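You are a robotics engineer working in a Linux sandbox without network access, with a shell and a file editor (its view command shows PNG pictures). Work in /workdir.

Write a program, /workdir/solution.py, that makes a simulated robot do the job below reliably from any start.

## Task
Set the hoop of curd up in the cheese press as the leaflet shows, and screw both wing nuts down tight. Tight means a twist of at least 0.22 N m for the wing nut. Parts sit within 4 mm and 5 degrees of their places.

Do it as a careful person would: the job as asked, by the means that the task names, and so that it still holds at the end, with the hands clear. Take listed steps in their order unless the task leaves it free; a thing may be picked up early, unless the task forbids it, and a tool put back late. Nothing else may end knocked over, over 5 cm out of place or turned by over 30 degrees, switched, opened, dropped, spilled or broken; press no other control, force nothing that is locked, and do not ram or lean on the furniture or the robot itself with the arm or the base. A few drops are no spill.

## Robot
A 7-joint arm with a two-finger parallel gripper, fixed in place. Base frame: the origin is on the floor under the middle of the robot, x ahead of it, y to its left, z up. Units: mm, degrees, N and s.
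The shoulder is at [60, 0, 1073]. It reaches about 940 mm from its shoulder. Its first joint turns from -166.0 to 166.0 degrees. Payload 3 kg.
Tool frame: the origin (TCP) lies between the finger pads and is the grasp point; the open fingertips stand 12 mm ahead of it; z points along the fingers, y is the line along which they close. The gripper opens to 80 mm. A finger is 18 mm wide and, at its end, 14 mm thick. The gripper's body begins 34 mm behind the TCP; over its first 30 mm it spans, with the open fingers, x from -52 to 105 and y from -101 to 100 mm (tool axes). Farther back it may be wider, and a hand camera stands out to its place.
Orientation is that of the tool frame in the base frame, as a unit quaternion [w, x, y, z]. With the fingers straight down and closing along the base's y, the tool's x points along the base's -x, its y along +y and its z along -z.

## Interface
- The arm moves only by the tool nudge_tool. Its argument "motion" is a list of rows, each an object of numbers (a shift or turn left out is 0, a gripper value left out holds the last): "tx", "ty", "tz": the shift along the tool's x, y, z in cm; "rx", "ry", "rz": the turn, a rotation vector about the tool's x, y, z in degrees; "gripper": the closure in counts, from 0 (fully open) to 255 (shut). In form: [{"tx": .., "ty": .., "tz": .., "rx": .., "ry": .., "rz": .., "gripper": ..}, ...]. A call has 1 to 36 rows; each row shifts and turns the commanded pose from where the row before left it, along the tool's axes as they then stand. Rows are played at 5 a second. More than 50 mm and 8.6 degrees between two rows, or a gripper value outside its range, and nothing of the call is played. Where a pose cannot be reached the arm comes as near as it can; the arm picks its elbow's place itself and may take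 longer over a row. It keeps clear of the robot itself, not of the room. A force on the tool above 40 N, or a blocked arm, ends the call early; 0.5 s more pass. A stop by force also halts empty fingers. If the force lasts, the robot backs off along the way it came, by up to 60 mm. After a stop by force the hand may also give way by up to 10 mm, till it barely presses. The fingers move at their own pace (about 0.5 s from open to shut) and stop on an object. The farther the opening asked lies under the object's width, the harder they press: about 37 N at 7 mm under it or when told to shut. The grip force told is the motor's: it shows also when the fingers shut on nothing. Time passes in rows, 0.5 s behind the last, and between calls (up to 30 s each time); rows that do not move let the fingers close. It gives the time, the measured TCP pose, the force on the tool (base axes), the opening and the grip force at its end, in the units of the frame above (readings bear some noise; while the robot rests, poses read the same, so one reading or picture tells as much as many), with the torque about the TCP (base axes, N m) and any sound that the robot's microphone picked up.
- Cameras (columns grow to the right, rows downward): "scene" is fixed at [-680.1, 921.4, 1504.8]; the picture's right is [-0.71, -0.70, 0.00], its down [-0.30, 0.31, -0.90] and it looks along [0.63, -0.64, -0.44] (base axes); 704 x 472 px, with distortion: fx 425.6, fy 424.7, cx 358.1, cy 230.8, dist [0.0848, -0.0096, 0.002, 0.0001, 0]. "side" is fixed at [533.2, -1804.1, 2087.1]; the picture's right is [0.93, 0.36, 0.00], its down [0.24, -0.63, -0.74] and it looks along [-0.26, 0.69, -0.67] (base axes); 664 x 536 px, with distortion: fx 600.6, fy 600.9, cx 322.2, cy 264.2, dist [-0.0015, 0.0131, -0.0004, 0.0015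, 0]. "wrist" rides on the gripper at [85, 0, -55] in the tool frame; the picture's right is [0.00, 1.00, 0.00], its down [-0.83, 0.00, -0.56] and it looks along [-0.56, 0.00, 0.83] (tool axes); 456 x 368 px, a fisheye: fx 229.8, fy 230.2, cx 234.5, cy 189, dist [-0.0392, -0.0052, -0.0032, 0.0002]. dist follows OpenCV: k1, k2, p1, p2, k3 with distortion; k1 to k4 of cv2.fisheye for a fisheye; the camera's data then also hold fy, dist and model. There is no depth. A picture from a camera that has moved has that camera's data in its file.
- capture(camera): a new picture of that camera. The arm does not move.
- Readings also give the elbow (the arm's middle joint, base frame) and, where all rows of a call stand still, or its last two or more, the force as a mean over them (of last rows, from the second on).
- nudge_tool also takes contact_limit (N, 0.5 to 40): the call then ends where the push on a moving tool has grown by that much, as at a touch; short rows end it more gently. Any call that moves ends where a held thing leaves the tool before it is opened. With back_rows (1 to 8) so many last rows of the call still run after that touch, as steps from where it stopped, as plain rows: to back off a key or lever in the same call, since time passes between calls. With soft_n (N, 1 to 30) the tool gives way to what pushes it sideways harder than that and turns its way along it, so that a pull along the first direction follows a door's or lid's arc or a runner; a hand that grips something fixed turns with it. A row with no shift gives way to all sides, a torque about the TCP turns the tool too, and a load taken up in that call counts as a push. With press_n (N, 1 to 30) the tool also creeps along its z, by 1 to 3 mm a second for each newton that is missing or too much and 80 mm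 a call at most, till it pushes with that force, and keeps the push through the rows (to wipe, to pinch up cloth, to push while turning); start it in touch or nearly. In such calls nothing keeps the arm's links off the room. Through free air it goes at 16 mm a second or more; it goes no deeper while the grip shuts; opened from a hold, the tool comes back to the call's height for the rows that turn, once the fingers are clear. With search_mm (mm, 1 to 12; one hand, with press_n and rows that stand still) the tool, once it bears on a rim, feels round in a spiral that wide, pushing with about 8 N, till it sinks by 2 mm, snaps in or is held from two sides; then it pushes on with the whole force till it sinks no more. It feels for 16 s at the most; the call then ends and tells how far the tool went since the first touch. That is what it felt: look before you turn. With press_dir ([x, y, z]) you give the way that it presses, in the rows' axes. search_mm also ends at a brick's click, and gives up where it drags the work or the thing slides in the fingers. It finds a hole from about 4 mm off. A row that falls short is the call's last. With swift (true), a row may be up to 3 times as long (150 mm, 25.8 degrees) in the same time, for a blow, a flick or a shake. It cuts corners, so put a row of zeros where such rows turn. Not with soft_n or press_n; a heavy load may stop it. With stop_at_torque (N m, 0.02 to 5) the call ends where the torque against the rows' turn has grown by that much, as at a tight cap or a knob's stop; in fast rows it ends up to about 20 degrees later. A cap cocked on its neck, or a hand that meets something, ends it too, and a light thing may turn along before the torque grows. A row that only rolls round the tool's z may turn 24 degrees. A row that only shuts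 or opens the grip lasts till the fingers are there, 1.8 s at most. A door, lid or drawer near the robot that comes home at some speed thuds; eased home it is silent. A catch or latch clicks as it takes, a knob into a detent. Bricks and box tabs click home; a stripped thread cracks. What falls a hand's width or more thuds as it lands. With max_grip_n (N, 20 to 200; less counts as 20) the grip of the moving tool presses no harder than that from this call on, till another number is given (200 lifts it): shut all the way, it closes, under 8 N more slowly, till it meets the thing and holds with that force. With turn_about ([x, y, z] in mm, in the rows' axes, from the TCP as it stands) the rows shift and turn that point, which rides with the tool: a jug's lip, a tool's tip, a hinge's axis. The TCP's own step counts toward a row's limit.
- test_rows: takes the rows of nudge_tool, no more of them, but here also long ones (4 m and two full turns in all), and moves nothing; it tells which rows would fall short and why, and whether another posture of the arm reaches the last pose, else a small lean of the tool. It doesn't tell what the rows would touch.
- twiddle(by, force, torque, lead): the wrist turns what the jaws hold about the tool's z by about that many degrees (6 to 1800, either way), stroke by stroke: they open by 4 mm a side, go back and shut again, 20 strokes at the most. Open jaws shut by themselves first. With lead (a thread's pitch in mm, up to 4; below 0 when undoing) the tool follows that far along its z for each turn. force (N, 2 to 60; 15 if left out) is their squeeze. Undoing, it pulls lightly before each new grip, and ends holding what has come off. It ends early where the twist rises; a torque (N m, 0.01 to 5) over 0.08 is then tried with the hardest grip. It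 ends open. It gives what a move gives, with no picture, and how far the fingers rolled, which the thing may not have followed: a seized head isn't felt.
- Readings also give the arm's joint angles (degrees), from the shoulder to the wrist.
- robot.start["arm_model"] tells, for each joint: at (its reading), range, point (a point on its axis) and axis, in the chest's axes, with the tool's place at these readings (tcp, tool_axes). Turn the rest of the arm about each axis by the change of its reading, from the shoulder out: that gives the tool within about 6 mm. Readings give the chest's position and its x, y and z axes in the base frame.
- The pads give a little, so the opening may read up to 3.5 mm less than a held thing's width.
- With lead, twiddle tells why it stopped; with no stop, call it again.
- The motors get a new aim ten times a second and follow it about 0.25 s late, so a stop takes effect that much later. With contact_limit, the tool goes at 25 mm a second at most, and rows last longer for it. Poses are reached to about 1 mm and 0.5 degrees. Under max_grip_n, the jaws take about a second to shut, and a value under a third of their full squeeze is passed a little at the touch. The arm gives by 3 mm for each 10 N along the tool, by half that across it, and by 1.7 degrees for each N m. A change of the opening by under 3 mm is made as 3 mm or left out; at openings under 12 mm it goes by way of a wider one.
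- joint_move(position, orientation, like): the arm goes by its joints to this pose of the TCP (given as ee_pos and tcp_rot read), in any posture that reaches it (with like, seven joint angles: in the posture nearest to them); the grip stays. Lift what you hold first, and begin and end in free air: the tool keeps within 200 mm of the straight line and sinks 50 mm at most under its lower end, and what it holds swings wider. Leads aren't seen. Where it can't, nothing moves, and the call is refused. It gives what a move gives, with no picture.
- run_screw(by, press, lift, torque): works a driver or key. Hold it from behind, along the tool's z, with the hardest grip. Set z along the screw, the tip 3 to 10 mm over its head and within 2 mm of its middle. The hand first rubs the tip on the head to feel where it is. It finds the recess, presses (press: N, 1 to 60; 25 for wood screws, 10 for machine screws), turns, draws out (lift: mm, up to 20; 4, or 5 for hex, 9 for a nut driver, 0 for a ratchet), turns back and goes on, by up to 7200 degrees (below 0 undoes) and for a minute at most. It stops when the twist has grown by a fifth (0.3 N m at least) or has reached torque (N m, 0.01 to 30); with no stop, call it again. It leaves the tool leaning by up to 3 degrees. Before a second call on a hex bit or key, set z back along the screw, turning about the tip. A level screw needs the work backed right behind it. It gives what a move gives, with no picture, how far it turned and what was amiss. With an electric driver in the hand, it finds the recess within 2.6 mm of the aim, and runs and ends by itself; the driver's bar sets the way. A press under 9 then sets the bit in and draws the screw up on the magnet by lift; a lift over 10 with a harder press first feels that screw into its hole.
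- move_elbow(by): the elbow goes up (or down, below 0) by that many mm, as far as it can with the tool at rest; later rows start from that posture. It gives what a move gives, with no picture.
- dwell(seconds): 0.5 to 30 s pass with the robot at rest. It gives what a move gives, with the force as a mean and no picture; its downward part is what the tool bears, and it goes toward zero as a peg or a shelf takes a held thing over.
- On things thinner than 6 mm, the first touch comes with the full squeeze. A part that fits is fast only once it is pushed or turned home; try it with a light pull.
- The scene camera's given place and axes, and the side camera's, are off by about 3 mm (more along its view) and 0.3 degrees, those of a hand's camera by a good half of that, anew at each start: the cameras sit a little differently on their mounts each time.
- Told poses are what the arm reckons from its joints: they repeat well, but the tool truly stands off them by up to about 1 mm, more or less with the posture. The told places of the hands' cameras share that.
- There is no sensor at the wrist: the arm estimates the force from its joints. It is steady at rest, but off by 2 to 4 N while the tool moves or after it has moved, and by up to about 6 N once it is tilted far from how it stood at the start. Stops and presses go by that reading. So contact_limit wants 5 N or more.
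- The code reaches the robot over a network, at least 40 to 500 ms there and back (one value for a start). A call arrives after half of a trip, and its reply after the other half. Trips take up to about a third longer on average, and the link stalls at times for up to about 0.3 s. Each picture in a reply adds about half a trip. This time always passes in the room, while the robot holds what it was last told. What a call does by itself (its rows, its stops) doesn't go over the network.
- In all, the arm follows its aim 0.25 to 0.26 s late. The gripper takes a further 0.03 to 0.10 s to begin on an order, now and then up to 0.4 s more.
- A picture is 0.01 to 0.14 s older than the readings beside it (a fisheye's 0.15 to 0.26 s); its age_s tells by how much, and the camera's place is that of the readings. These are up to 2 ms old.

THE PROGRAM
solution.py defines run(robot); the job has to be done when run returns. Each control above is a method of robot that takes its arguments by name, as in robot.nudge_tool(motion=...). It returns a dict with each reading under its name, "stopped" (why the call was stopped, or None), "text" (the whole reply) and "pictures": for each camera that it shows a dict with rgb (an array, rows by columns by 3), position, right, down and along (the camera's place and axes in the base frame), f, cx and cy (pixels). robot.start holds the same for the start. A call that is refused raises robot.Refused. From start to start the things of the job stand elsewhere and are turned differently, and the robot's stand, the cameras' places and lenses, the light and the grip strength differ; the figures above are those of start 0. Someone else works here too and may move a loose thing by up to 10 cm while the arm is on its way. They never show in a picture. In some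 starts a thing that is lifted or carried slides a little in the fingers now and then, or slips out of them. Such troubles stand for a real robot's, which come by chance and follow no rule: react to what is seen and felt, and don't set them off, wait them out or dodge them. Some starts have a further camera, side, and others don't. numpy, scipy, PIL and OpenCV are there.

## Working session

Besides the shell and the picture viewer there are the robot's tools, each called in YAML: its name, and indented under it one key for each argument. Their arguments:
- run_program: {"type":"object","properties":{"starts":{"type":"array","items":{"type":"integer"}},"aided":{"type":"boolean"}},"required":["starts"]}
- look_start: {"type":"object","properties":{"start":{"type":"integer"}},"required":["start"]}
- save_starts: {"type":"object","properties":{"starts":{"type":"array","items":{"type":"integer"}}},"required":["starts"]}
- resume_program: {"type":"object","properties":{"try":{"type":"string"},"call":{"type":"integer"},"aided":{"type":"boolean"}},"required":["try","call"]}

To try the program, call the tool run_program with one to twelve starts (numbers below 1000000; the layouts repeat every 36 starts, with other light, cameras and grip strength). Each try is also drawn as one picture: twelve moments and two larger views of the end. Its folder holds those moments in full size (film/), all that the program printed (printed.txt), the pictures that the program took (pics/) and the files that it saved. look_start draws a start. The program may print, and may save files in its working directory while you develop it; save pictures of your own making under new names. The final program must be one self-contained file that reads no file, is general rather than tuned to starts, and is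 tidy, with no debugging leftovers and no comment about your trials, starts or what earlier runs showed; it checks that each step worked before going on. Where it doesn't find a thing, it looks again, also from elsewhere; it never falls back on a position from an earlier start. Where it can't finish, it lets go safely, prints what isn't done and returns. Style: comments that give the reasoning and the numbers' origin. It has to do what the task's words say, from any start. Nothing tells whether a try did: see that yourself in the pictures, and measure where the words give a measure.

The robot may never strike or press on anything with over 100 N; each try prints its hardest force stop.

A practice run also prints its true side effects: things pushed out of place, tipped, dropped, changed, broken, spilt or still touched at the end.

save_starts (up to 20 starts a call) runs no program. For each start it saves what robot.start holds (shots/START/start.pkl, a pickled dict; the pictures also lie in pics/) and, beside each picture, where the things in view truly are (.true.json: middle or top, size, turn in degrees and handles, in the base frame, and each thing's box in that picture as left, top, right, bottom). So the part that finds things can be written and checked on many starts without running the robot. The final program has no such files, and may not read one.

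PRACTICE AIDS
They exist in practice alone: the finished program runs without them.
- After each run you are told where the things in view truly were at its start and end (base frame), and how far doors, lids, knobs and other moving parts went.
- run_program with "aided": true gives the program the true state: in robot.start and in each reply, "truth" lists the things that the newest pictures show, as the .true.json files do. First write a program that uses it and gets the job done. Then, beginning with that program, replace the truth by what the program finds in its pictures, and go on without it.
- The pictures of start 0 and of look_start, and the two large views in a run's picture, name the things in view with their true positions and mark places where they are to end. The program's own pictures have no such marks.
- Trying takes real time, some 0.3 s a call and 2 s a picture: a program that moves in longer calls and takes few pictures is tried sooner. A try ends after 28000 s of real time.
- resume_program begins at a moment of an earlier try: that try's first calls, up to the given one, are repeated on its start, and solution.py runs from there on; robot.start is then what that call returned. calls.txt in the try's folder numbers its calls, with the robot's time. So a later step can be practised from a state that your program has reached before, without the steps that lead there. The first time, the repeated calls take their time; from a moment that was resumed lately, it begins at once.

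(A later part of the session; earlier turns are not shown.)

```bash
cd /workdir; sed -n 420,530p src/80_job.py; cat src/70_scene.py
```

```text
        nut.pose = arm.tool @ HUB_GRIP.inv()
        arm.jaws(58)
        arm.line(arm.aim + Z * 45, mm=10)

    def run_down(self, nut):
        """Spin a nut down to its collar, and check by its height that it has taken the thread."""
        degrees = FREE_RUN - 180
        for _ in range(5):
            if nut in self.spun:
                degrees = ((self.scene.base.pose.inv() @ nut.pose.p)[2] - COLLAR_TOP) / PITCH * 360
                if degrees < 290:       # a millimetre, which is as near as the camera tells
                    return
            self.grip_nut(nut)
            self.spun.append(nut)
            self.wind(degrees, 22.5)
            self.leave_nut(nut)
            self.sight_nut(nut)
        raise Trouble("the nut doesn't take the thread")

    def tighten(self, nut):
        """Turn a nut slowly till the twist reads tight. Tells how far it was turned.

        The hub slips in the pads from 0.12 N m on, and after 42 degrees the wings bear on the fingers. The
        nut binds hard, and from 0.55 N m the press would turn on the mat; hence the small last steps."""
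        arm, turned = self.arm, 0.0
        self.grip_nut(nut)
        while turned < 1500:
            stopped_at = self.wind(360, 2.0)
            turned += 360 if stopped_at is None else stopped_at + 5
            for _ in range(0 if stopped_at is None else 8):
                arm.rest()
                if arm.torque[2] >= TIGHT:
                    self.leave_nut(nut)
                    return turned
                arm.play(arm.roll(0.6, 0.6))
        self.leave_nut(nut)
        raise Trouble("a nut doesn't bind")

    # ------------------------------------------------------------ the whole

    def free_hand(self):
        """After trouble: set down what is held, open the jaws and draw back."""
        arm = self.arm
        for rest in (0, 90):
            for seat in self.rests(self.held, rest) if self.held else ():
                try:
                    if self.held:
                        self.scene.loose.append(self.let_go(self.set_down(None, seat)))
                except Trouble:
                    pass
        if self.held:       # no way to a free spot: lower it where it is, till it bears on something
            arm.line(arm.aim + Z * (self.scene.base.pose.p[2] - BOARD_THICK - arm.aim.p[2]), mm=5, contact_limit=TOUCH)
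            self.held = None
            arm.jaws(self.grip.release)
        elif arm.reply["grasp_force"] > 10:     # still on a nut's hub
            arm.jaws(58)
        arm.line(arm.aim + arm.aim.axis * -30, mm=5, contact_limit=TOUCH + 4)

    def attempt(self, name, action, *arguments):
        """Do one thing; after trouble, look at everything anew and try again."""
        for tries_left in range(5, -1, -1):
            try:
                return action(*arguments)
            except Trouble as trouble:
                print(f"{name}: {trouble}")
                self.free_hand()
                if not tries_left:
                    raise
                self.scene.survey()

    def do_step(self, number):
        stack = self.scene.stack
        if len(stack) == number:
            self.put_in(STEPS[number])
        if stack[number].kind is NUT:
            self.run_down(stack[number])

    def work(self):
        self.scene.begin()
        for number, step in enumerate(STEPS):
            self.attempt(step[0].name, self.do_step, number)
        # The bar rocks on the block, so both nuts bind together. One that turned on a good way after
        # the other was tightened may have shifted the stack, so then the other is tried again.
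        for i, nut in enumerate(self.scene.stack[:-3:-1] * 2):
            if self.attempt("tightening", self.tighten, nut) < 90 and i > 0:
                break

    def stand_clear(self):
        arm = self.arm
        if self.held:
            self.free_hand()
        if self.scene.base:
            room, body = self.scene.room(), Body(arm.gap)
            plan = room.plan(arm.q, arm.aim, [room.hub(arm.aim, body) + Z * 30], body)
            if plan:
                arm.travel(plan[0])


def run(robot):
    job = Job(robot)
    try:
        job.work()
    except (Trouble, robot.Refused) as trouble:
        left = [step[0].name for step in STEPS[len(job.scene.stack):]] + ["tightening the nuts"]
        print(f"Stopped: {trouble}. Not done: {', '.join(left)}.")
    try:
        job.stand_clear()
    except (Trouble, robot.Refused) as trouble:
        print(f"The hand couldn't move away: {trouble}.")


# ---------------------------------------------------------------- what is where

# Places to look from, in the board's axes: x, y, height and turn of the tool. The first three cover the
# top; their turns and the jaws' openings differ, which lets the camera's error on its seat be told apart.
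LOOKOUTS = [(-190, -85, 270, 30, 50), (20, -85, 270, 0, 80), (265, -85, 270, -30, 25),
            (300, -30, 200, -70, 80), (-260, -30, 240, 60, 80), (130, -140, 270, 25, 80), (-90, -140, 270, -25, 80),
            (230, 40, 290, 50, 80), (-190, 40, 290, -50, 80)]
PARTS = [HOOP, CUP, PAN, BAR, FOLLOWER, BLOCK, SPRING, COLLAR, NUT]     # large ones first: they hide the others


class Scene:
    """Looks, and keeps track of the press, of what sits in it and of the loose parts."""

    def __init__(self, robot, arm):
        self.robot, self.arm, self.mount = robot, arm, Pose()
        self.board = self.finder = self.base = None
        self.stack, self.loose = [], []

    @property
    def press(self):
        return [self.base] + self.stack

    def room(self, without=None):
        return Room(self.arm.chain, self.board, [t for t in self.press + self.loose if t is not without])

    def look(self):
        self.arm.rest()     # the picture is up to a quarter of a second old
        return View(self.robot.capture(camera="wrist")["pictures"]["wrist"], self.arm.tool, self.arm.gap, self.mount)

    def look_from(self, lookouts):
        views = []
        for x, y, z, yaw, gap in lookouts:
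            pose = self.board.pose @ Pose((x, y, z), spin(2, 90 + yaw) @ DOWN)
            plan = self.room().plan(self.arm.q, self.arm.aim, [pose], Body(self.arm.gap))
            if plan:
                self.arm.travel(plan[0])
                self.arm.jaws(gap)
                views.append(self.look())
        return views

    def overview(self):
        near_right = (self.board.pose.inv() @ self.arm.tool.p)[0] > 20
        return self.look_from(LOOKOUTS[2::-1] if near_right else LOOKOUTS[:3])

    def begin(self):
        """Find the board and the press, correct the camera's seat, and find the parts."""
        arm = self.arm
        views = [View(p, arm.tool if name == "wrist" else None, arm.gap) for name, p in self.robot.start["pictures"].items()]
        pose = guess_board(views)
        for degrees in (70, -140, -70):
            if pose is None:
                arm.play(arm.roll(degrees, 15))
                views.append(self.look())
                pose = guess_board(views)
        if pose is None:
            raise Trouble("the parts board isn't in sight")
        # Until the press is seen, the hand keeps higher than its rods and clear of the board's middle.
        self.board, self.base = Thing(BOARD, pose), Thing(BASE, pose)
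        views = self.overview()
        self.board.pose = guess_board(views) or pose
        board = Mover([self.board], 1)
        board.move(slide(views, board, grid(steps(16, 2), steps(16, 2), [0], [0], [0], steps(2, 1)), [])[0])
        mount = Mover([Thing(FINGER, Pose())], (1.5, 1.5, 2, 0.2, 0.2, 0.2), centre=np.zeros(3))
        level_spread = (5, 5, 0.15, 0.02, 0.02, 1)
        fit(views, [Mover([self.board], level_spread)], [], (6, 4, 2), mount)
        self.mount, self.finder = mount.things[0].pose, Finder(self.board, views)
        for more in [[]] + [[lookout] for lookout in LOOKOUTS[3:]]:
            views += self.look_from(more)
            found = self.finder.search(BASE, 1, views, [])
            if found and found[0][0] > 0.35:
                break
        else:
            raise Trouble("the press isn't in sight")
        self.base = found[0][1]
        self.take_stock(views)
        fit(views, [Mover([self.board], level_spread), Mover([self.base], level_spread)], self.loose, (2, 1.5), mount)
        self.mount = mount.things[0].pose

    def take_stock(self, views, kinds=PARTS):
        """Search the pictures for the parts that are unaccounted for."""
        for kind in kinds:
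            missing = sum(step[0] is kind for step in STEPS) - sum(t.kind is kind for t in self.stack + self.loose)
            if missing > 0:
                self.loose += [thing for _, thing in self.finder.search(kind, missing, views, self.press + self.loose)]

    def survey(self):
        """Look over the whole top anew, as after a slip."""
        views = self.overview()
        self.sight_press(views[len(views) // 2:][:1])
        self.loose = [t for t in self.loose if t.pose.p[2] > self.base.pose.p[2] + DECK - 2 and t.tilt < 45]   # askew in the press
        self.take_stock(views)
        return views

    def wanted(self, kind):
        """The loose parts of a kind; if none is known, look for them from one place after another."""
        views = []
        for lookout in [None] + LOOKOUTS[3:]:
            if not any(t.kind is kind for t in self.loose):
                views += self.look_from([lookout]) if lookout else self.survey()
                self.take_stock(views, [kind])
        return [t for t in self.loose if t.kind is kind]

    def relocate(self, thing, view):
        """Check a loose part in a close picture, and its neighbours: any of them may have been moved.

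        Returns the part at its present place, or None if it is gone."""
        others = [t for t in self.press + self.loose if t is not thing]
        self.loose.remove(thing)
        same = Thing(thing.kind, thing.pose)
        self.finder.refine([view], same, others, (5, 3, 1.5))
        found = [(self.finder.judge([view], same, others), same)]
        if found[0][0] < SURE + 0.1 or thing.kind is BLOCK:
            found += [(score - 0.03 * (thing.kind is not BLOCK), t)
                      for score, t in self.finder.search(thing.kind, 1, [view], others, thing.middle)]
        score, thing = found[-1] if thing.kind is BLOCK and found[-1][0] > SURE else max(found, key=lambda f: f[0])
        if score < 0.33:
            return None
        thing.pose = nearest(thing, same.pose)
        for old in [t for t in self.loose if norm(t.middle - thing.middle) < 220 and view.shows(t.middle[None], self.press)[0]]:
            others = [t for t in self.press + self.loose + [thing] if t is not old]
            new = Thing(old.kind, old.pose)
            self.finder.refine([view], new, others)
            if self.finder.judge([view], new, others) < LIKELY:
                for score, new in self.finder.search(old.kind, 1, [view], others, old.middle):
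                    old.pose = new.pose if score > SURE else old.pose
        self.loose.append(thing)
        return thing

    def move_press(self, pose):
        step = pose @ self.base.pose.inv()
        self.base.pose = pose
        for thing in self.stack:
            thing.pose = step @ thing.pose

    def sight_press(self, views, others=()):
        """Fit the base and its rods to the pictures, and move along what sits in it. True if they bear it out.

        Its height and tilt are a little free too: they take up the arm's own error in this posture."""
        before = Pose(level(self.base.pose.p) + Z * self.board.pose.p[2], spin(2, heading(self.base.pose.R[:, 0])))
        others = list(others) + self.loose + self.stack
        for anew in (False, True):
            self.move_press(before)
            for _, found in self.finder.search(BASE, 1, views, others[:len(others) - len(self.stack)], before.p) if anew else ():
                self.move_press(found.pose @ Pose(R=spin(2, 180 * (found.pose.R[:, 0] @ before.R[:, 0] < 0))))
            base = Thing(BASE, self.base.pose)
            base.pose += slide(views, Mover([base], 1), grid(steps(4, 0.4), steps(4, 0.4), [0], [0], [0], [0]), others)[0][:3]
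            fit(views, [Mover([base], (1.5, 1.5, 0.4, 0.05, 0.05, 0.6), centre=base.pose @ (0, 0, 100))], others, (2.5, 1.5))
            self.move_press(base.pose)
            if agreement(views, base, others)[0] > 0.3:
                return True
        self.move_press(before)
        return False

    def sight_held(self, view, held):
        """The held part as the picture shows it, in the base's axes, and its score.

        One picture hardly tells how far off a part is, but between the pads it can only slide downward,
        and pivot about the closing line if it hangs off to one side. The bar is long enough to tell by itself."""
        tool = view.tool
        down = tool.R.T @ -Z
        axes = tool.R @ spin(1, np.degrees(np.arctan2(down[0], down[2])))
        spread, pivots = (0.2, 0.5, 0.8, 0.3, 0.3, 0.3), [0]
        if held.kind in (PAN, CUP, HOOP):
            spread = (0.2, 0.8, 0.8, 2.5, 1.0, 0.5)
        elif held.kind is BAR:
            spread, pivots = (1.5, 1.0, 1.5, 0.3, 3, 1.0), steps(14, 1)
        moves = grid([0], [0], steps(14, 0.5) + 8, [0], pivots, [0]) @ np.kron(np.eye(2), axes.T)
        best = (0.0, None)
        for searching in (False, True):
            thing = Thing(held.kind, tool @ held.pose)
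            mover = Mover([thing], 1, centre=tool @ (PAD * Z))
            for _ in range(2 * searching):
                mover.move(slide([view], mover, moves, [])[0])
            fit([view], [Mover([thing], spread, axes, tool @ (PAD * Z))], [], (4, 2, 1.5))
            best = max(best, (self.finder.judge([view], thing, []) - 0.05 * searching + 1e-6, thing), key=lambda b: b[0])
        return best[1], best[0]

    def sight_rod(self, view, bar):
        """The camera sees the near rod's end through the bar's hole. Returns the hole's place, and the way to the rod."""
        def near(poses):
            return min(poses, key=lambda pose: norm(pose.p - view.eye.p))

        hole = Thing(HOLE, near(bar @ Pose(X * x) for x in (-ROD_X, ROD_X)))
        rod = Thing(ROD_END, near(self.base.pose @ Pose((x, 0, ROD_TOP)) for x in (-ROD_X, ROD_X)))
        told = rod.pose.p - hole.pose.p
        for thing, hiding in ((hole, [self.base]), (rod, [hole])):
            thing.pose += slide([view], Mover([thing], 1), grid(*[steps(2.5, 0.25)] * 2, *[[0]] * 4), hiding)[0][:3]
            fit([view], [Mover([thing], (1, 1, 0, 0, 0, 0))], hiding, (2, 1.5))
        seen = min(agreement([view], hole, [self.base])[0], agreement([view], rod, [hole])[0]) > 0.25
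        return hole.pose.p, level(rod.pose.p - hole.pose.p if seen else told)

    def sight_seated(self, view, thing, hiding=()):
        """Fit a part that stands in the press. Its score."""
        others = [t for t in self.press if t is not thing] + list(hiding)
        spread = (1.0, 1.0, 0.4, 0.5, 0.5, 0)
        if thing.kind is BAR:
            spread = (0.5, 0.5, 1, 0.5, 2.5, 0.3)
        elif thing.kind in (SPRING, COLLAR, NUT):   # it rides up or down with the bar, and a nut may stand at any turn
            spread = (0.3, 0.3, 1.5, 1.5, 1.5, 5)
            tries = [Thing(thing.kind, thing.pose @ Pose(R=spin(2, a))) for a in range(0, 180 if thing.kind is NUT else 1, 10)]
            slid = [slide([view], Mover([t], 1), grid([0], steps(1, 1), steps(9, 0.5), [0], [0], [0]), others) for t in tries]
            best = int(np.argmax([score for _, score in slid]))
            thing.pose = tries[best].pose + slid[best][0][:3]
        fit([view], [Mover([thing], spread, self.base.pose.R, thing.pose.p)], others, (4, 2, 1.5))
        return self.finder.judge([view], thing, others)
```

```bash
cd /workdir; cat src/55_fit.py src/58_find.py src/60_grips.py
```

```text
# ---------------------------------------------------------------- fitting shapes to pictures

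class Mover:
    """Things that a fit moves as one. spread says how far they may be off: mm and degrees, in the given axes."""

    def __init__(self, things, spread, axes=np.eye(3), centre=None):
        self.things, self.moved = things, np.zeros(6)
        self.centre = things[0].middle if centre is None else centre
        self.basis = np.kron(np.eye(2), axes) * spread

    def move(self, amount):
        d = self.basis @ amount
        step = Pose(self.centre + d[:3], from_rotvec(d[3:])) @ Pose(-self.centre)
        for thing in self.things:
            thing.pose = step @ thing.pose
        self.centre, self.moved = self.centre + d[:3], self.moved + amount


def fit(views, movers, others=(), spans=(4.0, 2.0, 1.5), mount=None):
    """Moves the movers till their edges lie on those of the pictures.

    Each edge point is drawn toward the picture's edges near it, the nearer the harder, and the reach
    of that pull shrinks from span to span. mount, a Mover in the camera's axes, frees the camera too."""
    everything = [t for m in movers for t in m.things] + list(others)
    free = movers + [mount] * (mount is not None)
    for span in spans:
        rows = []
        for view in views:
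            pairs = [(k, m, t, view, [o for o in everything if o is not t]) for k, m in enumerate(movers) for t in m.things]
            if mount is not None:
                pairs += [(None, None, finger, view.bare(), []) for finger in view.fingers(FINGER)]
            for k, mover, thing, seen_in, hiding in pairs:
                points, normals = seen_in.outline(thing, hiding, 3.0 if mover else 1.5)
                if mover is None:   # leave out what the rubber pad and the knuckle hide
                    local = view.tool.inv() @ points
                    near = ((local[:, 0] > 9) | (local[:, 2] < -6)) & (local[:, 2] > -21)
                    points, normals = points[near], normals[near]
                if len(points) < 5:
                    continue
                at, flow = view.flow(points, view.eye.p)
                pull = np.einsum("ni,nij->nj", normals, flow)
                jacobian = np.zeros((len(points), len(free), 6))
                if mount is not None:
                    jacobian[:, -1] = -pull @ np.kron(np.eye(2), view.eye.R) @ mount.basis
                if mover is not None:
                    pull[:, 3:] = np.radians(np.cross(points - mover.centre, pull[:, :3]))
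                    jacobian[:, k] = pull @ mover.basis
                # Neighbours share their errors, so an outline counts as about 40 points at the most.
                rows.append((jacobian.reshape(len(points), -1), *view.crossings(at, normals, 1.5 * span),
                             np.full(len(points), min(1.0, 40 / len(points)))))
        if not rows:
            return
        jacobian, offsets, sure, share = (np.concatenate(column) for column in zip(*rows))
        moved = np.concatenate([m.moved for m in free])
        amount = np.zeros(len(moved))
        for blur_px in np.geomspace(span * 0.7, max(span * 0.3, 0.5), 8):
            claim = sure * np.exp(-0.5 * ((offsets - (jacobian @ amount)[:, None]) / blur_px) ** 2)
            total = claim.sum(1) + 1e-9
            weight = share * total / (total + 0.25) / blur_px ** 2
            amount = np.linalg.solve(jacobian.T @ (jacobian * weight[:, None]) + np.eye(len(moved)),
                                     jacobian.T @ (weight * (claim * offsets).sum(1) / total) - moved)
        for mover, part in zip(free, amount.reshape(-1, 6)):
            mover.move(part)
        for view in views if mount is not None else ():
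            view.mount = mount.things[0].pose


def slide(views, mover, steps, others):
    """Of many small moves (rows of mm and degrees in the base's axes), the one that meets most edges, and its score."""
    votes, count = np.zeros(len(steps)), 0
    for view, thing in itertools.product(views, mover.things):
        points, normals = view.outline(thing, [o for o in mover.things + others if o is not thing])
        if len(points):
            at, flow = view.flow(points, mover.centre)
            way = np.round(np.arctan2(normals[:, 1], normals[:, 0]) * 8 / np.pi).astype(int) % 8
            u, v = np.moveaxis(at[..., None] + flow @ steps.T + 0.5, 1, 0).astype(int)
            _, height, width = view.lines.shape
            votes += view.lines[way[:, None], np.clip(v, 0, height - 1), np.clip(u, 0, width - 1)].sum(0)
            count += len(points)
    return steps[votes.argmax()], votes.max() / (count + 10)


def agreement(views, thing, others):
    """The share of the thing's edge points that have an edge of the picture within a pixel, and their number."""
    hits = [np.zeros(0)]
    for view in views:
        points, normals = view.outline(thing, others, 2.0)
        if len(points):
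            offsets, sure = view.crossings(view.project(points), normals, 2.0)
            hits.append((np.sqrt(sure) * np.exp(-0.5 * (offsets / 0.8) ** 2)).max(1))
    hits = np.concatenate(hits)
    return hits.sum() / (len(hits) + 5), len(hits)


# ---------------------------------------------------------------- finding the parts

SURE, LIKELY = 0.5, 0.2     # scores of Finder.judge: true parts get 0.4 to 0.85, clutter seldom over 0.3


def grid(*spans):
    """Rows of all combinations of the values in the spans."""
    return np.array(np.meshgrid(*spans, indexing="ij"), float).reshape(len(spans), -1).T


def steps(reach, step):
    return np.arange(-int(reach / step), int(reach / step) + 1) * step


def nearest(thing, pose):
    """Of the poses in which a part looks as it does, the one nearest to the given pose."""
    alike = []
    for end in [Pose()] + [Pose(Z * thing.kind.height, spin(0, 180))] * (thing.kind in (SPRING, COLLAR, BAR)):
        about_axis = twist((thing.pose @ end).R.T @ pose.R)
        alike.append(thing.pose @ end @ Pose(R=spin(2, 180 * round(about_axis / 180) if thing.kind in (BAR, NUT) else about_axis)))
    return min(alike, key=lambda p: norm(p.gap_to(pose)[3:]))


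class Finder:
    """Finds loose parts on and round the board."""

    CELL = 2.5      # mm per cell of the map that colours are gathered in

    def __init__(self, board, views):
        self.board = board
        mat = board.pose @ grid(steps(300, 10), steps(120, 10), [0])
        seen = np.vstack([sample(v.chroma, v.project(mat[v.shows(mat, [])])) for v in views])
        warmth = seen[:, 0] - seen[:, 1]
        low, high = np.percentile(warmth, [10, 55])     # wood is warmer than the mat, the cup cooler
        self.white = np.median(seen[(warmth > low) & (warmth < high), :2], 0) + [0.11, -0.06]

    def ground(self, points):
        """Height of the board or the table under the points."""
        q = self.board.pose.inv() @ points
        return self.board.pose.p[2] - BOARD_THICK * ((np.abs(q[..., 0]) > 330) | (np.abs(q[..., 1]) > 150))

    def lay(self, kind, R, place):
        """The part, turned by R, at rest with its middle over the place; it leans if the board's edge is under it."""
        def heights(R):
            points = place + (kind.skin - kind.middle) @ R.T
            ground = self.ground(points)
            return points[:, 2] - ground, ground > self.board.pose.p[2] - 1

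        local = self.board.pose.inv() @ place
        outward = self.board.pose.R @ (np.sign(local) * [abs(local[0]) > 330, abs(local[1]) > 150, 0])
        room, over_board = heights(R)
        if outward.any() and over_board.any() and not (kind is SPRING and R[2, 2] > 0.9):
            for _ in range(20):
                if not over_board.any() or over_board.all() or room[over_board].min() >= room[~over_board].min() - 0.3:
                    break
                R = turn(np.cross(Z, outward), 1.5) @ R
                room, over_board = heights(R)
        on_peg = kind is COLLAR and min(norm(local[:2] - peg) for peg in PEGS[:2]) < 9
        return Thing(kind, Pose(place - R @ kind.middle + Z * (12.0 * on_peg - room.min()), R))

    def on_table(self, points):
        """The top ends 50 mm before the board and 70 mm beside it; the leaflet closes off the back."""
        x, y, _ = np.moveaxis(self.board.pose.inv() @ points, -1, 0)
        return (np.abs(x) < 396) & (y > -196) & (y < np.where((x > -280) & (x < 195), 175, 290))

    def spots(self, kind, views, others):
        """Places where the kind's colour gathers, the likeliest first, and how far off they may be."""
        cell = 60.0 if kind in (PAN, HOOP) else self.CELL      # white on white: try everywhere
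        xs, ys = steps(420, cell), steps(260, cell) + 40
        cells = (self.board.pose @ grid(xs, ys, [0])).reshape(len(xs), len(ys), 3)
        cells[..., 2] = self.ground(cells) + min(kind.height / 2, 45 if kind is HOOP else 20)
        if cell != self.CELL:
            return cells[self.on_table(cells)], 0.6 * cell
        votes, counts = np.zeros((2,) + cells.shape[:2], np.float32)
        for view in views:
            at = view.project(cells)
            like = sample(view.likeness(kind.colour, self.white), at)
            if kind is NUT:     # on the white top it shows only by its shading
                light = np.clip(sample(view.chroma, at)[..., 2] * 45, 0, 255).astype(np.uint8)
                like = like * ramp(cv2.absdiff(light, cv2.medianBlur(light, 17)) / 45, 0.04, 0.2)
            if kind is FOLLOWER:    # the board's narrow rim is of the same wood
                like = cv2.morphologyEx(like, cv2.MORPH_OPEN, np.ones((9, 9)))
            weight = sample(view.usable * (1 - view.mask(others + view.hand + [Thing(PEG_SET, self.board.pose)] * (kind is NUT), 2)), at) \
                * (300 / np.linalg.norm(cells - view.eye.p, axis=2)) ** 4
            votes, counts = votes + like * weight, counts + weight
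        votes, size = self.on_table(cells) * votes / (counts + 0.05), (14 if kind is NUT else kind.radius) / cell
        score = blur(votes, 0.5 * size) - 0.7 * blur(votes, 1.3 * size)
        peaks = (score == cv2.dilate(score, np.ones((int(size) * 2 + 1,) * 2))) & (score > max(0.015, 0.1 * score.max()))
        return cells[peaks][np.argsort(-score[peaks])], 6 + 0.35 * kind.radius

    def judge(self, views, thing, others):
        """From 0 to 1: how well edges and colour bear the thing out."""
        kind, (edges, count) = thing.kind, agreement(views, thing, others)
        some = slice(None, None, len(kind.skin) // 250 + 1)
        normals = kind.normals[some] @ thing.pose.R.T
        points = thing.pose @ kind.skin[some] + 0.6 * normals
        inside = shown = whole = spill = 1e-6
        for view in views:
            like, mask = view.likeness(kind.colour, self.white), view.mask([thing])
            pixels = np.maximum((unit(view.eye.p - points) * normals).sum(1), 0) * view.bare().shows(points, [thing])
            pixels *= (mask * view.usable).sum() / (pixels.sum() + 1e-6)    # of the picture, for each point
            whole += pixels.sum()
            pixels *= view.shows(points, others)
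            inside, shown = inside + pixels @ sample(like, view.project(points)), shown + pixels.sum()
            if kind.colour != "plain":      # the colour has to end where the part does
                round_it = view.mask([thing], int(1 + 1200 / norm(thing.middle - view.eye.p))) - mask
                spill += (like * round_it * view.usable * (1 - view.mask(others + view.hand, 1))).sum()
        colour = ramp(inside / (shown + spill), 0.1, 0.5 if kind.colour == "plain" else 0.9)
        return edges * (0.4 + 0.6 * colour) * ramp(count, 5, 25) * ramp(shown / whole, 0.1, 0.5 if kind is NUT else 0.2)

    def refine(self, views, thing, others, spans=(3.0, 1.5)):
        """Fit a resting part. It is held level unless it may lean on the board's edge, where a slim one would topple."""
        ground = self.ground(thing.pose @ (thing.kind.skin * [1.05, 1.05, 1]))
        height, tilt = 0.4, 3.0 if thing.kind is NUT and thing.tilt > 45 else 0.1
        if np.ptp(ground) > 1 and (thing.tilt > 1 or thing.kind.radius > 30):
            height, tilt = 3.0, 5.0
        fit(views, [Mover([thing], (5, 5, height, tilt, tilt, 8))], others, spans)

    def guesses(self, kind, place, views, others, reach):
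        """(score, turn, place, views) for the ways to lie that meet most edges within reach of a place."""
        views = sorted((v for v in views if v.shows(place[None], others)[0] or len(views) == 1 and v.frames(place)),
                       key=lambda v: norm(place - v.eye.p))[:2]
        step = max(1.5, reach / 13)
        moves = grid(steps(reach, step), steps(reach, step), [0], [0], [0], steps(6, 3) if kind.radius > 60 else [0])
        guesses = []
        for tilt, period, roll in kind.rests if views else ():
            found = []
            for yaw in range(0, period or 1, 15):
                R = turn(Z, yaw) @ turn(X, tilt) @ turn(Z, roll)
                thing = self.lay(kind, R, place)
                things = [thing]
                if kind.radius > 30 and not period and np.ptp(self.ground(place + grid(*[[-70, 70]] * 2, [0]))) > 1:
                    # Near the board's edge it may as well stand level on the board or on the table.
                    things += [Thing(kind, Pose(level(place) + Z * (self.board.pose.p[2] - drop))) for drop in (0, BOARD_THICK)]
                for thing in things:
                    move, score = slide(views, Mover([thing], 1), moves, others)
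                    found.append((score, turn(Z, move[5]) @ R, place + move[:3], views))
            guesses += sorted(found, key=lambda f: -f[0])[:3]
        return guesses

    def confirm(self, kind, guesses, others):
        """The guesses' best pose after fitting, and its score."""
        fitted = [(0.0, 0.0, None)]
        for score, R, place, views in guesses:
            if score > 0.7 * max(g[0] for g in guesses):
                move, _ = slide(views, Mover([self.lay(kind, R, place)], 1), grid(*[steps(9, 1.5)] * 2, *[[0]] * 4), others)
                thing = self.lay(kind, R, place + move[:3])
                self.refine(views, thing, others)
                if self.on_table(thing.middle) and not any(thing.overlaps(o) for o in others):
                    # Of two poses that fit alike the one that explains more wins: so the block's socket counts.
                    score = self.judge(views, thing, others)
                    fitted.append(((score - LIKELY) * np.sqrt(agreement(views, thing, others)[1]), score, thing))
        return max(fitted, key=lambda f: f[0])[1:]

    def search(self, kind, count, views, others, around=None):
        """Up to count (score, part) of a kind that aren't among the others; with around, within 150 mm of there."""
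        spots, reach = self.spots(kind, views, others)
        if around is not None:
            spots = [around] + [p for p in spots if norm(level(p - around)) < 150]
        if kind is NUT:     # its faint edges would lose against those of its neighbours
            views = [v.without(others + [self.board]) for v in views]
        guesses = (self.guesses(kind, p, views, others, reach + 4 * (kind is NUT)) for p in spots)
        if kind in (PAN, HOOP):
            guesses = sorted(guesses, key=lambda gs: -max([g[0] for g in gs], default=0))
        found = []
        for group in itertools.islice(guesses, count + 4):
            found = sorted(found + [self.confirm(kind, group, others)], key=lambda f: -f[0])
            found = [f for i, f in enumerate(found) if f[0] > LIKELY and all(norm(f[1].middle - g[1].middle) > 15 for g in found[:i])]
            if sum(score > SURE for score, _ in found) >= count:
                break
        return found[:count]


# ---------------------------------------------------------------- grips and seats

DOWN = np.diag([-1.0, 1, -1])       # the tool pointing straight down
PAD = 4.0                           # the middle of the pads lies this far ahead of the TCP
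HUB_GRIP = Pose(Z * 14.5, DOWN)     # on a nut: wings along the tool's x, fingertips 2.5 mm over its underside


SHIFT_ONLY = 100.0                  # the cost of grips that serve only to move a part to a better place


class Grip:
    """The tool's pose in a part's axes, and the part's pose in the tool's once the pads have squared it.

    Grips that differ only by a turn about the part's axis share a family."""

    def __init__(self, tool, held, width, cost, family):
        self.tool, self.held, self.width, self.cost, self.family = tool, held, width, cost, family
        self.release = width + 10


@functools.cache
def grips(kind):
    found = []
    ends = [Pose()] + [Pose(Z * kind.height, spin(0, 180))] * (kind in (SPRING, COLLAR, BAR))    # alike either way up

    def add(pads, width, pitches, turns=range(0, 360, 15), backs=(0,), rolls=(0,), cost=0.0, frame=np.eye(3), squared=False):
        """The pads' middle at a point; the tool pitched about the closing line, drawn back and rolled."""
        def tool(pitch, back, roll):
            R = frame @ spin(0, roll) @ DOWN @ spin(1, pitch)
            return Pose(np.array(pads) - (PAD + back) * R[:, 2], R)

        for pitch, back, roll in itertools.product(pitches, backs, rolls):
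            price, family = cost + 0.08 * abs(pitch) + 0.5 * back + 0.3 * abs(roll - rolls[0]), len(found)
            at, held = tool(pitch, back, roll), tool(pitch, back, 0 if squared else roll)
            found.extend(Grip(end @ Pose(R=spin(2, a)) @ at, (Pose(R=spin(2, a)) @ held).inv(), width, price, family)
                         for a in turns for end in ends)

    slight, any_pitch = (0, -10, 10, -20, 20, 30), range(-90, 91, 10)
    if kind is PAN:         # its wall leans out by 12 degrees, and the pan hangs level only if the pads do too
        add((0, 55.4, 15), 4, slight, rolls=(-12,))
        add((0, -55.4, 15), 4, slight, rolls=(12,))
    elif kind in (CUP, HOOP):
        wall, height = (47.0, 26) if kind is CUP else (43.0, 80)
        for side in (-1, 1):
            add((0, side * wall, height), 3, slight)
    elif kind is FOLLOWER:
        add((0, 0, 29), 24, range(-50, 61, 10))
    elif kind is BLOCK:
        add((0, 0, 25), 43.4, range(-180, 180, 10), backs=(0, 5))
    elif kind is BAR:       # pushed off its middle it locks on the rods; the pitch lifts the camera over the near one
        add((0, 0, 12.5), 29.6, (14,), turns=(0, 180))
        for x in (0, -30, 30, -50):
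            add((x, 0, 12), 29.6, (0, -15, 15), turns=(0, 180), cost=SHIFT_ONLY + 0.1 * abs(x))
    elif kind is SPRING:
        add((0, 0, 20), 17.6, any_pitch, backs=(0, 4, 6, 8))
        add((0, 0, 21), 17.6, slight, rolls=(0, -10, 10, -20, 20), cost=1, squared=True)
        add((0, 0, 15), 30, range(-40, 41, 10), turns=(0, 180), backs=(5, 7), cost=SHIFT_ONLY, frame=spin(0, 90))
    elif kind is COLLAR:
        add((0, 0, 3), 23.6, any_pitch, backs=(0, 3, 6, 8))
    else:                   # only an upright hand on the hub can turn the nut
        add((0, 0, 10.5), 19.6, (0,), turns=(0, 180))
        add((0, 0, 10.5), 19.6, range(-50, 51, 10), turns=(0, 180), backs=(0, 3), cost=SHIFT_ONLY)
        add((0, 0, 17), 46, range(-50, 51, 10), turns=(90, 270), backs=(0, 3, 6, 7.5), cost=SHIFT_ONLY + 5)  # by the wings' tips
        for side, over in itertools.product((-1, 1), (1.8, 2.6, 3.4)):      # it lies rolled, one tip 4 mm off the ground
            add((side * over, 0, 18), 46, side * np.array([45, 55, 65]), turns=(75, 105, 255, 285), cost=SHIFT_ONLY + 10 + over)
    return found


def best_first(candidates, appraise):
    """Yields the results of appraise, the cheapest first, and appraises no more candidates than that needs.

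    Candidates are (cost, item); appraise(item) gives None, or a further cost and a result."""
    waiting = []
    for cost, item in sorted(candidates, key=lambda c: c[0]) + [(np.inf, None)]:
        while waiting and waiting[0][0] <= cost:
            yield waiting.pop(0)[1]
        appraisal = item and appraise(item)
        if appraisal:
            waiting = sorted(waiting + [(cost + appraisal[0], appraisal[1])], key=lambda w: w[0])


class Seat:
    """Where a part goes: the pose of its underside, and how far over that it starts to engage."""

    def __init__(self, kind, pose, depth=0.0, in_press=True):
        self.kind, self.pose, self.depth, self.in_press = kind, pose, depth, in_press

    def turned(self, degrees):
        middle = self.pose @ self.kind.middle
        return Pose(middle, spin(2, degrees)) @ Pose(-middle) @ self.pose

    def hover(self, tool):
        return tool + Z * (self.depth + (9 if self.in_press else 25))

    @staticmethod
    def away(tool):
        return tool + tool.axis * -45

    def tools(self, room, grip, held, now):
        """Yields the poses in which the hand can set the part down, the best first."""
        def appraise(tool):
            clear = room.clear([tool, self.away(tool)], Body(grip.release))
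            clear = min(clear, room.clear([tool, self.hover(tool)], Body(grip.width))) if clear >= 0 else clear
            postures = clear >= 0 and room.postures(tool)
            return postures and (0.6 * max(0, 6 - clear) + postures[0][0]
                                 + 0.05 * max(0, room.chain.stretch(self.hover(tool)) - 660), tool)

        tools = [self.turned(a) @ held.inv() for a in range(0, 360, 180 if self.kind is BAR else 15)]
        return best_first([(0.02 * norm(now.gap_to(t)[3:]), t) for t in tools if t.axis[2] < 0.1], appraise)


# The leaflet's order. Heights are over the board, by touch: of the part's underside in its seat, and of
# the rim, knob or rod end that it first meets. Last comes the part that it has to be centred on.
STEPS = [(PAN, 0, DECK, 35, None), (CUP, 0, 29, 42, None), (HOOP, 0, 34, 57, CUP), (FOLLOWER, 0, 94, 124, HOOP),
         (BLOCK, 0, 118, 134, FOLLOWER), (BAR, 0, 154, ROD_TOP, None)] \
    + [(kind, x, z, ROD_TOP, None) for kind, z in ((SPRING, 172), (COLLAR, 202), (NUT, 216.5)) for x in (ROD_X, -ROD_X)]
```

```bash
cd /workdir; cat src/30_arm.py src/50_view.py
```

```text
# ---------------------------------------------------------------- the arm

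OPEN = 80.0


class Trouble(Exception):
    """A step didn't go as meant; the caller looks again and decides."""


class Chain:
    """The arm's kinematics, to foresee its reach and where its links will be.

    The links' lengths are those of arm_model, written for the arm stretched straight up."""

    UPPER, FORE, HAND = np.array([82.5, 0, 316]), np.array([-82.5, 0, 384]), np.array([-88, 0, 207])

    def __init__(self, start):
        model = start["arm_model"]
        self.shoulder = np.add(start["chest position"], model["point"][0])
        self.range = np.array(model["range"]) + [4, -4]
        # The elbow is straight at 27 degrees, and an arm that has passed that point doesn't come back.
        self.range[3, 0] = 36

    def forward(self, q):
        """The tool's pose, and a point on each joint's axis and that axis."""
        R, p, points, axes = np.eye(3), self.shoulder, np.empty((7, 3)), np.empty((7, 3))
        for i, link in enumerate((None, None, self.UPPER, self.FORE, None, self.HAND, None)):
            points[i], axes[i] = p, R[:, 2 - i % 2]
            R = R @ spin(2 - i % 2, q[i])
            p = p if link is None else p + R @ link
        return Pose(p, R), points, axes

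    def allowed(self, q, spare=0):
        return np.all((q > self.range[:, 0] + spare) & (q < self.range[:, 1] - spare), axis=-1)

    def postures(self, tool):
        """Elbow-up joint angles for a pose, in closed form for every 6 degrees of the last joint."""
        q7 = np.arange(self.range[6, 0] + 3, self.range[6, 1], 6.0)
        V = tool.R @ spin(2, -q7)
        e = np.einsum("nij,ni->nj", V, self.shoulder - tool.p + V @ self.HAND)    # wrist to shoulder
        a, b = norm(self.UPPER), norm(self.FORE)
        with np.errstate(invalid="ignore"):
            q4 = angle(self.UPPER, self.FORE) + np.degrees(np.arccos(((e ** 2).sum(1) - a * a - b * b) / (2 * a * b)))
            d = -self.FORE - spin(1, -q4) @ self.UPPER      # the same line in the forearm's axes
            q6 = np.degrees(np.arctan2(e[:, 0], -e[:, 2]) - np.arccos(-d[:, 2] / np.hypot(e[:, 0], e[:, 2])))
        f = np.einsum("nij,nj->ni", spin(1, q6), e)
        q5 = (np.degrees(np.arctan2(d[:, 1], d[:, 0]) - np.arctan2(f[:, 1], f[:, 0])) + 180) % 360 - 180
        U = V @ spin(1, -q6) @ spin(2, -q5) @ spin(1, -q4)
        side = np.sign(-U[:, 2, 0])
        q123 = np.degrees([np.arctan2(side * U[:, 1, 2], side * U[:, 0, 2]), side * np.arccos(np.clip(U[:, 2, 2], -1, 1)),
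                           np.arctan2(side * U[:, 2, 1], -side * U[:, 2, 0])])
        q = np.c_[q123.T, q4, q5, q6, q7]
        return q[self.allowed(q) & (np.abs(q[:, 2]) < 85) & (np.abs(q[:, 4]) < 130)]

    def follow(self, q, goal):
        """Joints for a pose near that of q, by least joint motion as the arm itself does; None if out of range."""
        for _ in range(8):
            tool, points, axes = self.forward(q)
            gap = tool.gap_to(goal)
            if np.abs(gap).max() < 0.3:
                return q if self.allowed(q) else None
            jacobian = np.vstack([np.radians(np.cross(axes, tool.p - points).T), axes.T])
            step = jacobian.T @ np.linalg.solve(jacobian @ jacobian.T + 1e-4 * np.eye(6), gap)
            q = q + step * min(1, 20 / np.abs(step).max())
        return None

    def stretch(self, tool):
        """How near the wrist can be to the shoulder for this pose."""
        line = self.shoulder - (tool.p - self.HAND[2] * tool.axis)
        along = line @ tool.axis
        return np.hypot(along, norm(line - along * tool.axis) + self.HAND[0])

    def reaches(self, tool):
        return self.stretch(tool) < 717     # the span of the arm with the elbow at its limit

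    def balls(self, q):
        """Balls that cover the forearm and the wrist, which bulges 130 mm to one side."""
        _, points, axes = self.forward(q)
        wrist, fore, side, roll = points[4], axes[4], axes[5], axes[6]
        head = points[6] - self.HAND[2] * roll
        centres = [wrist, wrist + 40 * side, wrist + 80 * side, wrist + 85 * side - 55 * fore,
                   wrist + 80 * side - 110 * fore, wrist + 55 * side - 165 * fore, wrist - 220 * fore,
                   wrist - 290 * fore, (wrist + head) / 2, head - 30 * roll, head + 15 * roll, head + 55 * roll]
        return np.array(centres), np.array([56, 60, 55, 45, 42, 48, 62, 62, 54, 52, 50, 48])


def between(a, b, way=0, mm=45.0, degrees=8.0, ease=False):
    """Poses from a to b. The turn is split into one about the vertical and a tilt, so that what
    hangs level stays level; way adds a whole turn to go round the other side."""
    yaw = twist(b.R @ a.R.T)
    tilt = rotvec(spin(2, -yaw) @ b.R @ a.R.T)
    yaw -= 360 * np.sign(yaw) * way
    count = max(1, int(np.ceil(max(norm(b.p - a.p) / mm, np.hypot(yaw, norm(tilt)) / degrees))))
    steps = np.ones(count)
    if ease and count > 1:
        steps = np.r_[0.5, steps[1:], 0.5]
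    return [Pose(a.p + s * (b.p - a.p), spin(2, s * yaw) @ from_rotvec(s * tilt) @ a.R)
            for s in np.cumsum(steps) / steps.sum()]


class Arm:
    """Turns poses into rows and keeps the newest readings."""

    def __init__(self, robot):
        self.robot, self.chain = robot, Chain(robot.start)
        self.read(robot.start)
        self.aim = self.tool    # rows count from the commanded pose, which the arm misses by up to 1 mm

    def read(self, reply):
        w, x, y, z = reply["tcp_rot"]
        self.tool = Pose(reply["ee_pos"], Rotation.from_quat([x, y, z, w]).as_matrix())
        self.q, self.gap = np.array(reply["joint angles"]), reply["finger_gap"]
        self.force, self.torque = np.array(reply["wrist_force"]), np.array(reply["ft_torque"])
        self.stopped, self.reply = reply["stopped"], reply

    def play(self, poses, **options):
        """Go through the poses; a number among them is an opening for the jaws. True if nothing stopped the arm."""
        for first in range(0, len(poses), 36):
            rows = []
            for pose in poses[first:first + 36]:
                if not isinstance(pose, Pose):
                    rows.append({"gripper": int(round(255 * (1 - np.clip(pose, 0, OPEN) / OPEN)))})
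                    continue
                step = self.aim.inv() @ pose
                rows.append(dict(zip(("tx", "ty", "tz", "rx", "ry", "rz"), np.r_[step.p / 10, rotvec(step.R)].tolist())))
                self.aim = pose
            self.read(self.robot.nudge_tool(motion=rows, **options))
            miss = self.tool.gap_to(self.aim)
            if self.stopped or "press_n" in options or norm(miss[:3]) > 12 or norm(miss[3:]) > 6:
                self.aim = self.tool
                return not self.stopped and "press_n" in options
        return True

    def line(self, goal, mm=20.0, degrees=8.0, **options):
        return self.play(between(self.aim, goal, mm=mm, degrees=degrees, ease=True), **options)

    def travel(self, steps):
        """Carry out a plan of Room.plan."""
        for step in steps:
            if isinstance(step, list):
                done = self.play(step)
            else:
                goal = self.chain.forward(step)[0]
                x, y, z, w = Rotation.from_matrix(goal.R).as_quat().tolist()
                try:
                    self.read(self.robot.joint_move(position=goal.p.tolist(), orientation=[w, x, y, z], like=step.tolist()))
                except self.robot.Refused as refusal:
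                    raise Trouble(f"no change of posture: {refusal}") from None
                done = not self.stopped
                self.aim = goal if done else self.tool
            if not done:
                raise Trouble(f"stopped on the way: {self.stopped or 'out of reach'}")

    def settle(self, goal, mm=0.35, degrees=0.35):
        """The joints stick within about a millimetre of their aim: shift the aim till the reading fits."""
        for _ in range(5):
            miss = self.tool.gap_to(goal)
            if norm(miss[:2]) < mm and abs(miss[2]) < 2 * mm and norm(miss[3:]) < degrees:
                break
            self.line(self.aim.moved(0.8 * miss))

    def jaws(self, gap):
        self.play([gap])

    def roll(self, degrees, step, sink=0.0):
        """Poses that roll the tool about its own z from its aim, and sink it along that."""
        count = int(np.ceil(abs(degrees) / step))
        return [self.aim @ Pose(Z * sink * i / count, spin(2, degrees * i / count)) for i in range(1, count + 1)]

    def rest(self, seconds=0.5):
        self.read(self.robot.dwell(seconds=seconds))


# ---------------------------------------------------------------- pictures

TABLE = 740.0       # height of the work table; the fit of the board corrects it
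# Hue in degrees round the table's white, its spread, and the least saturation, all in log chroma.
COLOURS = {"dark wood": (-26, 12, 0.25), "light wood": (-56, 10, 0.25), "brass": (-73, 10, 0.4), "red": (0, 12, 0.35),
           "blue": (130, 25, 0.3), "mat": (151, 45, 0.08)}


def blur(image, sigma):
    return cv2.GaussianBlur(np.ascontiguousarray(image, np.float32), (0, 0), sigma)


def ramp(value, zero, one):
    return np.clip((value - zero) / (one - zero), 0, 1)


def sample(image, uv, how=cv2.INTER_LINEAR):
    """The image's values at an array of pixel places; 0 outside."""
    flat = uv.reshape(-1, 2).astype(np.float32)
    flat = np.pad(flat, ((0, 512 - len(flat) % 512), (0, 0))).reshape(-1, 512, 2)
    return cv2.remap(image, flat, None, how).reshape((-1,) + image.shape[2:])[:uv.size // 2].reshape(uv.shape[:-1] + image.shape[2:])


class View:
    """One picture. For the hand's camera, mount is its error on its seat, and tool the hand's pose."""

    def __init__(self, picture, tool=None, gap=OPEN, mount=Pose()):
        self.lens, self.tool, self.gap, self.mount = picture, tool, gap, mount
        axes = np.array([picture["right"], picture["down"], picture["along"]]).T
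        self.told = Pose(picture["position"], Rotation.from_matrix(axes).as_matrix())
        self.image = blur(picture["rgb"], 0.6)
        rows, columns = np.indices(self.image.shape[:2])
        self.usable = (np.minimum(np.minimum(rows, rows[::-1]), np.minimum(columns, columns[:, ::-1])) > 3)
        if tool is not None:    # the fisheye's circle, and the hand's body along the lower border
            off = columns - picture["cx"]
            self.usable &= (np.hypot(off, rows - picture["cy"]) < 0.97 * picture["f"]) \
                & (rows < picture["cy"] + 0.62 * picture["f"] - 0.0011 * off ** 2)
        self.usable = self.usable.astype(np.float32)
        self.hand = [] if tool is None else self.fingers(FINGER_SHADE)
        self.classes = {}

    def fingers(self, kind):
        return [Thing(kind, self.tool @ Pose(R=turn(Z, a)) @ Pose(Y * self.gap / 2)) for a in (0, 180)]

    def bare(self):
        """The same view with nothing hidden by the fingers, to look at the fingers themselves."""
        view = copy.copy(self)
        view.hand = []
        return view

    def without(self, things):
        """The same view with the edges wiped out that the things account for."""
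        known = np.zeros(self.usable.shape, np.uint8)
        for thing in things:
            points, normals = self.outline(thing, [], 1.5)
            at, along = self.project(points), normals[:, ::-1] * [1, -1] * max(1, thing.kind.reach / 70)
            cv2.polylines(known, np.round(np.stack([at - along, at + along], 1)).astype(np.int32), False, 1, 3)
        view = copy.copy(self)
        view.slopes = [s * (known == 0)[..., None] for s in self.slopes]
        view.__dict__.pop("lines", None)
        return view

    @property
    def eye(self):
        return self.told @ self.mount

    def project(self, points):
        x, y, z = np.moveaxis(self.eye.inv() @ points, -1, 0)
        k = self.lens["dist"]
        if self.lens["model"] == "fisheye":
            r = np.hypot(x, y) + 1e-9
            t = np.minimum(np.arctan2(r, z), 1.4)
            gain = t * (1 + k[0] * t ** 2 + k[1] * t ** 4 + k[2] * t ** 6 + k[3] * t ** 8) / r
        else:   # only the coarse search uses fixed cameras, and it needs the first term alone
            z = np.maximum(z, 0.5 * np.hypot(x, y))
            gain = (1 + k[0] * (x * x + y * y) / z ** 2) / z
        return np.stack([self.lens["f"] * gain * x + self.lens["cx"], self.lens["fy"] * gain * y + self.lens["cy"]], -1)

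    def frames(self, points):
        return sample(self.usable, self.project(points), cv2.INTER_NEAREST) > 0

    def chroma(self):
        """log R/G, log B/G and log G: light and exposure only add to these."""
        red, green, blue = np.moveaxis(np.log(blur(self.image, 0.8) + 6), -1, 0)
        return np.dstack([red - green, blue - green, green])

    def slopes(self):
        """The colour's change along columns and rows, scaled so that the grain gives about 1."""
        slopes = [cv2.Scharr(self.image, cv2.CV_32F, *order) for order in ((1, 0), (0, 1))]
        grain = np.percentile(np.sqrt((slopes[0] ** 2 + slopes[1] ** 2).sum(2))[self.usable > 0], 25)
        return [s / max(grain, 0.5 * self.image.mean()) for s in slopes]

    def lines(self):
        """For 8 directions of the normal: how surely an edge of that direction runs through each pixel."""
        du, dv = self.slopes
        uu, uv, vv = (du * du).sum(2), (du * dv).sum(2), (dv * dv).sum(2)
        strength, way = np.sqrt(uu + vv), 0.5 * np.arctan2(2 * uv, uu - vv)
        grid, across = np.dstack(np.indices(uu.shape)[::-1]), np.dstack([np.cos(way), np.sin(way)])
        crest = (strength >= sample(strength, grid + across)) & (strength >= sample(strength, grid - across))
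        sure = crest * ramp(strength, 1.8, 5.0)
        maps = [sure * ramp(np.abs(np.cos(way - k * np.pi / 8)), 0.8, 0.95) for k in range(8)]
        return np.array([np.minimum(blur(m, 1.2) * 3.2, 1) for m in maps])

    def likeness(self, colour, white):
        """How well each pixel's hue and saturation fit a colour class."""
        if colour not in self.classes:
            red, blue = np.moveaxis(self.chroma[..., :2] - np.float32(white), -1, 0)
            saturation = np.hypot(red, blue)
            if colour == "plain":
                self.classes[colour] = ramp(saturation, 0.33, 0.2) * (1 - self.likeness("mat", white))
            else:
                hue, spread, least = COLOURS[colour]
                off = (np.degrees(np.arctan2(blue, red)) - hue + 180) % 360 - 180
                self.classes[colour] = ramp(np.abs(off), 1.6 * spread, 0.8 * spread) * ramp(saturation, 0.6 * least, least)
        return self.classes[colour]

    def outline(self, thing, others, pixels=3.0):
        """The thing's edges that show, every few pixels: points, and unit normals in the picture."""
        eye = self.eye.p
        step = pixels * min(norm(thing.middle - eye), 450) / self.lens["f"] * max(1, thing.kind.reach / 70)
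        points, tangents, lifted = (np.vstack(column) for column in
                                    zip(*(s.edges(thing.pose.inv() @ eye, step) for s in thing.kind.solids)))
        shown = self.shows(thing.pose @ lifted, [thing] + others)
        points, tangents = thing.pose @ points[shown], tangents[shown] @ thing.pose.R.T
        along = unit(self.project(points + 0.1 * tangents) - self.project(points))
        return points, along[:, ::-1] * [1, -1]

    def shows(self, points, things):
        shown = self.frames(points)
        for thing in things + self.hand:
            if shown.any():
                shown[shown] = ~thing.hides(self.eye.p, points[shown])
        return shown

    def mask(self, things, grow=0):
        """The pixels that the things cover, each of their pieces taken as convex."""
        mask = np.zeros(self.usable.shape, np.uint8)
        for thing in things:
            for piece in thing.kind.pieces:
                points = thing.pose @ piece
                points = points[(points - self.eye.p) @ self.eye.axis > 10]
                if len(points) > 2:
                    cv2.fillConvexPoly(mask, cv2.convexHull(np.round(self.project(points) * 8).astype(np.int32)), 1, shift=3)
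        return cv2.dilate(mask, np.ones((2 * grow + 1,) * 2, np.uint8)).astype(np.float32)

    def flow(self, points, centre):
        """Pixels that each point moves per mm of shift and per degree of turn about the centre."""
        at = self.project(points)
        shift = np.stack([self.project(points + 0.05 * e) - at for e in (X, Y, Z)], -1) / 0.05
        return at, np.concatenate([shift, np.radians(np.cross((points - centre)[:, None], shift))], -1)

    def crossings(self, at, normals, span):
        """Edges of the picture along each normal: their offsets in pixels, and how sure each is."""
        offsets = np.arange(-span - 0.5, span + 0.51, 0.5)
        du, dv = (sample(s, at[:, None] + offsets[:, None] * normals[:, None], cv2.INTER_CUBIC) for s in self.slopes)
        nu, nv = normals.T[..., None, None]
        across, along = (np.linalg.norm(v, axis=2) for v in (du * nu + dv * nv, du * nv - dv * nu))
        before, here, after = across[:, :-2], across[:, 1:-1], across[:, 2:]
        crest = (here > before) & (here >= after)
        exact = offsets[1:-1] + 0.25 * crest * (after - before) / np.maximum(2 * here - before - after, 1e-6)
        return exact, crest * ramp(here, 1.5, 6.0) * ramp(along[:, 1:-1] / (here + 1e-6), 0.8, 0.4)


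def guess_board(views):
    """A coarse pose of the board, as a teal oblong of its size on white; None if too little of one shows."""
    cell = 10.0
    axis = np.arange(-1200, 1200, cell)
    grid = np.dstack([*np.meshgrid(axis, axis), np.full((len(axis),) * 2, TABLE + BOARD_THICK)])
    within = np.hypot(grid[..., 0], grid[..., 1]) < 1150
    evidence = np.zeros(within.shape, np.float32)
    for view in views:
        shown = view.frames(grid) & within
        if view.tool is not None:
            shown &= view.project(grid)[..., 1] < view.lens["cy"] + 0.25 * view.lens["f"]    # above the fingers
        if shown.sum() < 500:
            continue
        red, blue, light = np.moveaxis(sample(view.chroma, view.project(grid)), -1, 0)
        warmth = red - blue
        pale = shown & (warmth < 0.3)
        pale &= light > np.percentile(light[pale], 80) if pale.any() else False
        if not pale.any():
            continue
        # The mat is about 0.17 cooler and 0.8 darker than the white top.
        cooler, darker = np.median(warmth[pale]) - warmth, np.median(light[pale]) - light
        mat = ramp(cooler, 0.04, 0.12) * ramp(darker, 0.2, 0.45) * ramp(darker, 2.0, 1.5)
        evidence += shown * (1.0 if view.tool is not None else 0.4) * (1.35 * mat - 0.35 - 0.65 * ramp(darker, 0.4, 0.2))
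    u, v = np.mgrid[-42:43, -42:43][::-1] * cell
    best = []
    for yaw in range(0, 180, 3):
        local = np.abs(np.dstack([u, v, 0 * u]) @ turn(Z, yaw))
        outside = np.maximum(local[..., 0] - 330, local[..., 1] - 150)
        match = cv2.filter2D(evidence, -1, ((outside < -8) - 1.5 * ((outside > 4) & (outside < 45))).astype(np.float32))
        best.append((match.max(), yaw, grid.reshape(-1, 3)[match.argmax()]))
    score, yaw, middle = max(best, key=lambda b: b[0])
    if score < 250:     # in cells: an eighth of the mat
        return None
    return Pose(middle, turn(Z, yaw + 180 * (turn(Z, yaw)[:, 1] @ middle < 0)))     # its y points away from the robot
```

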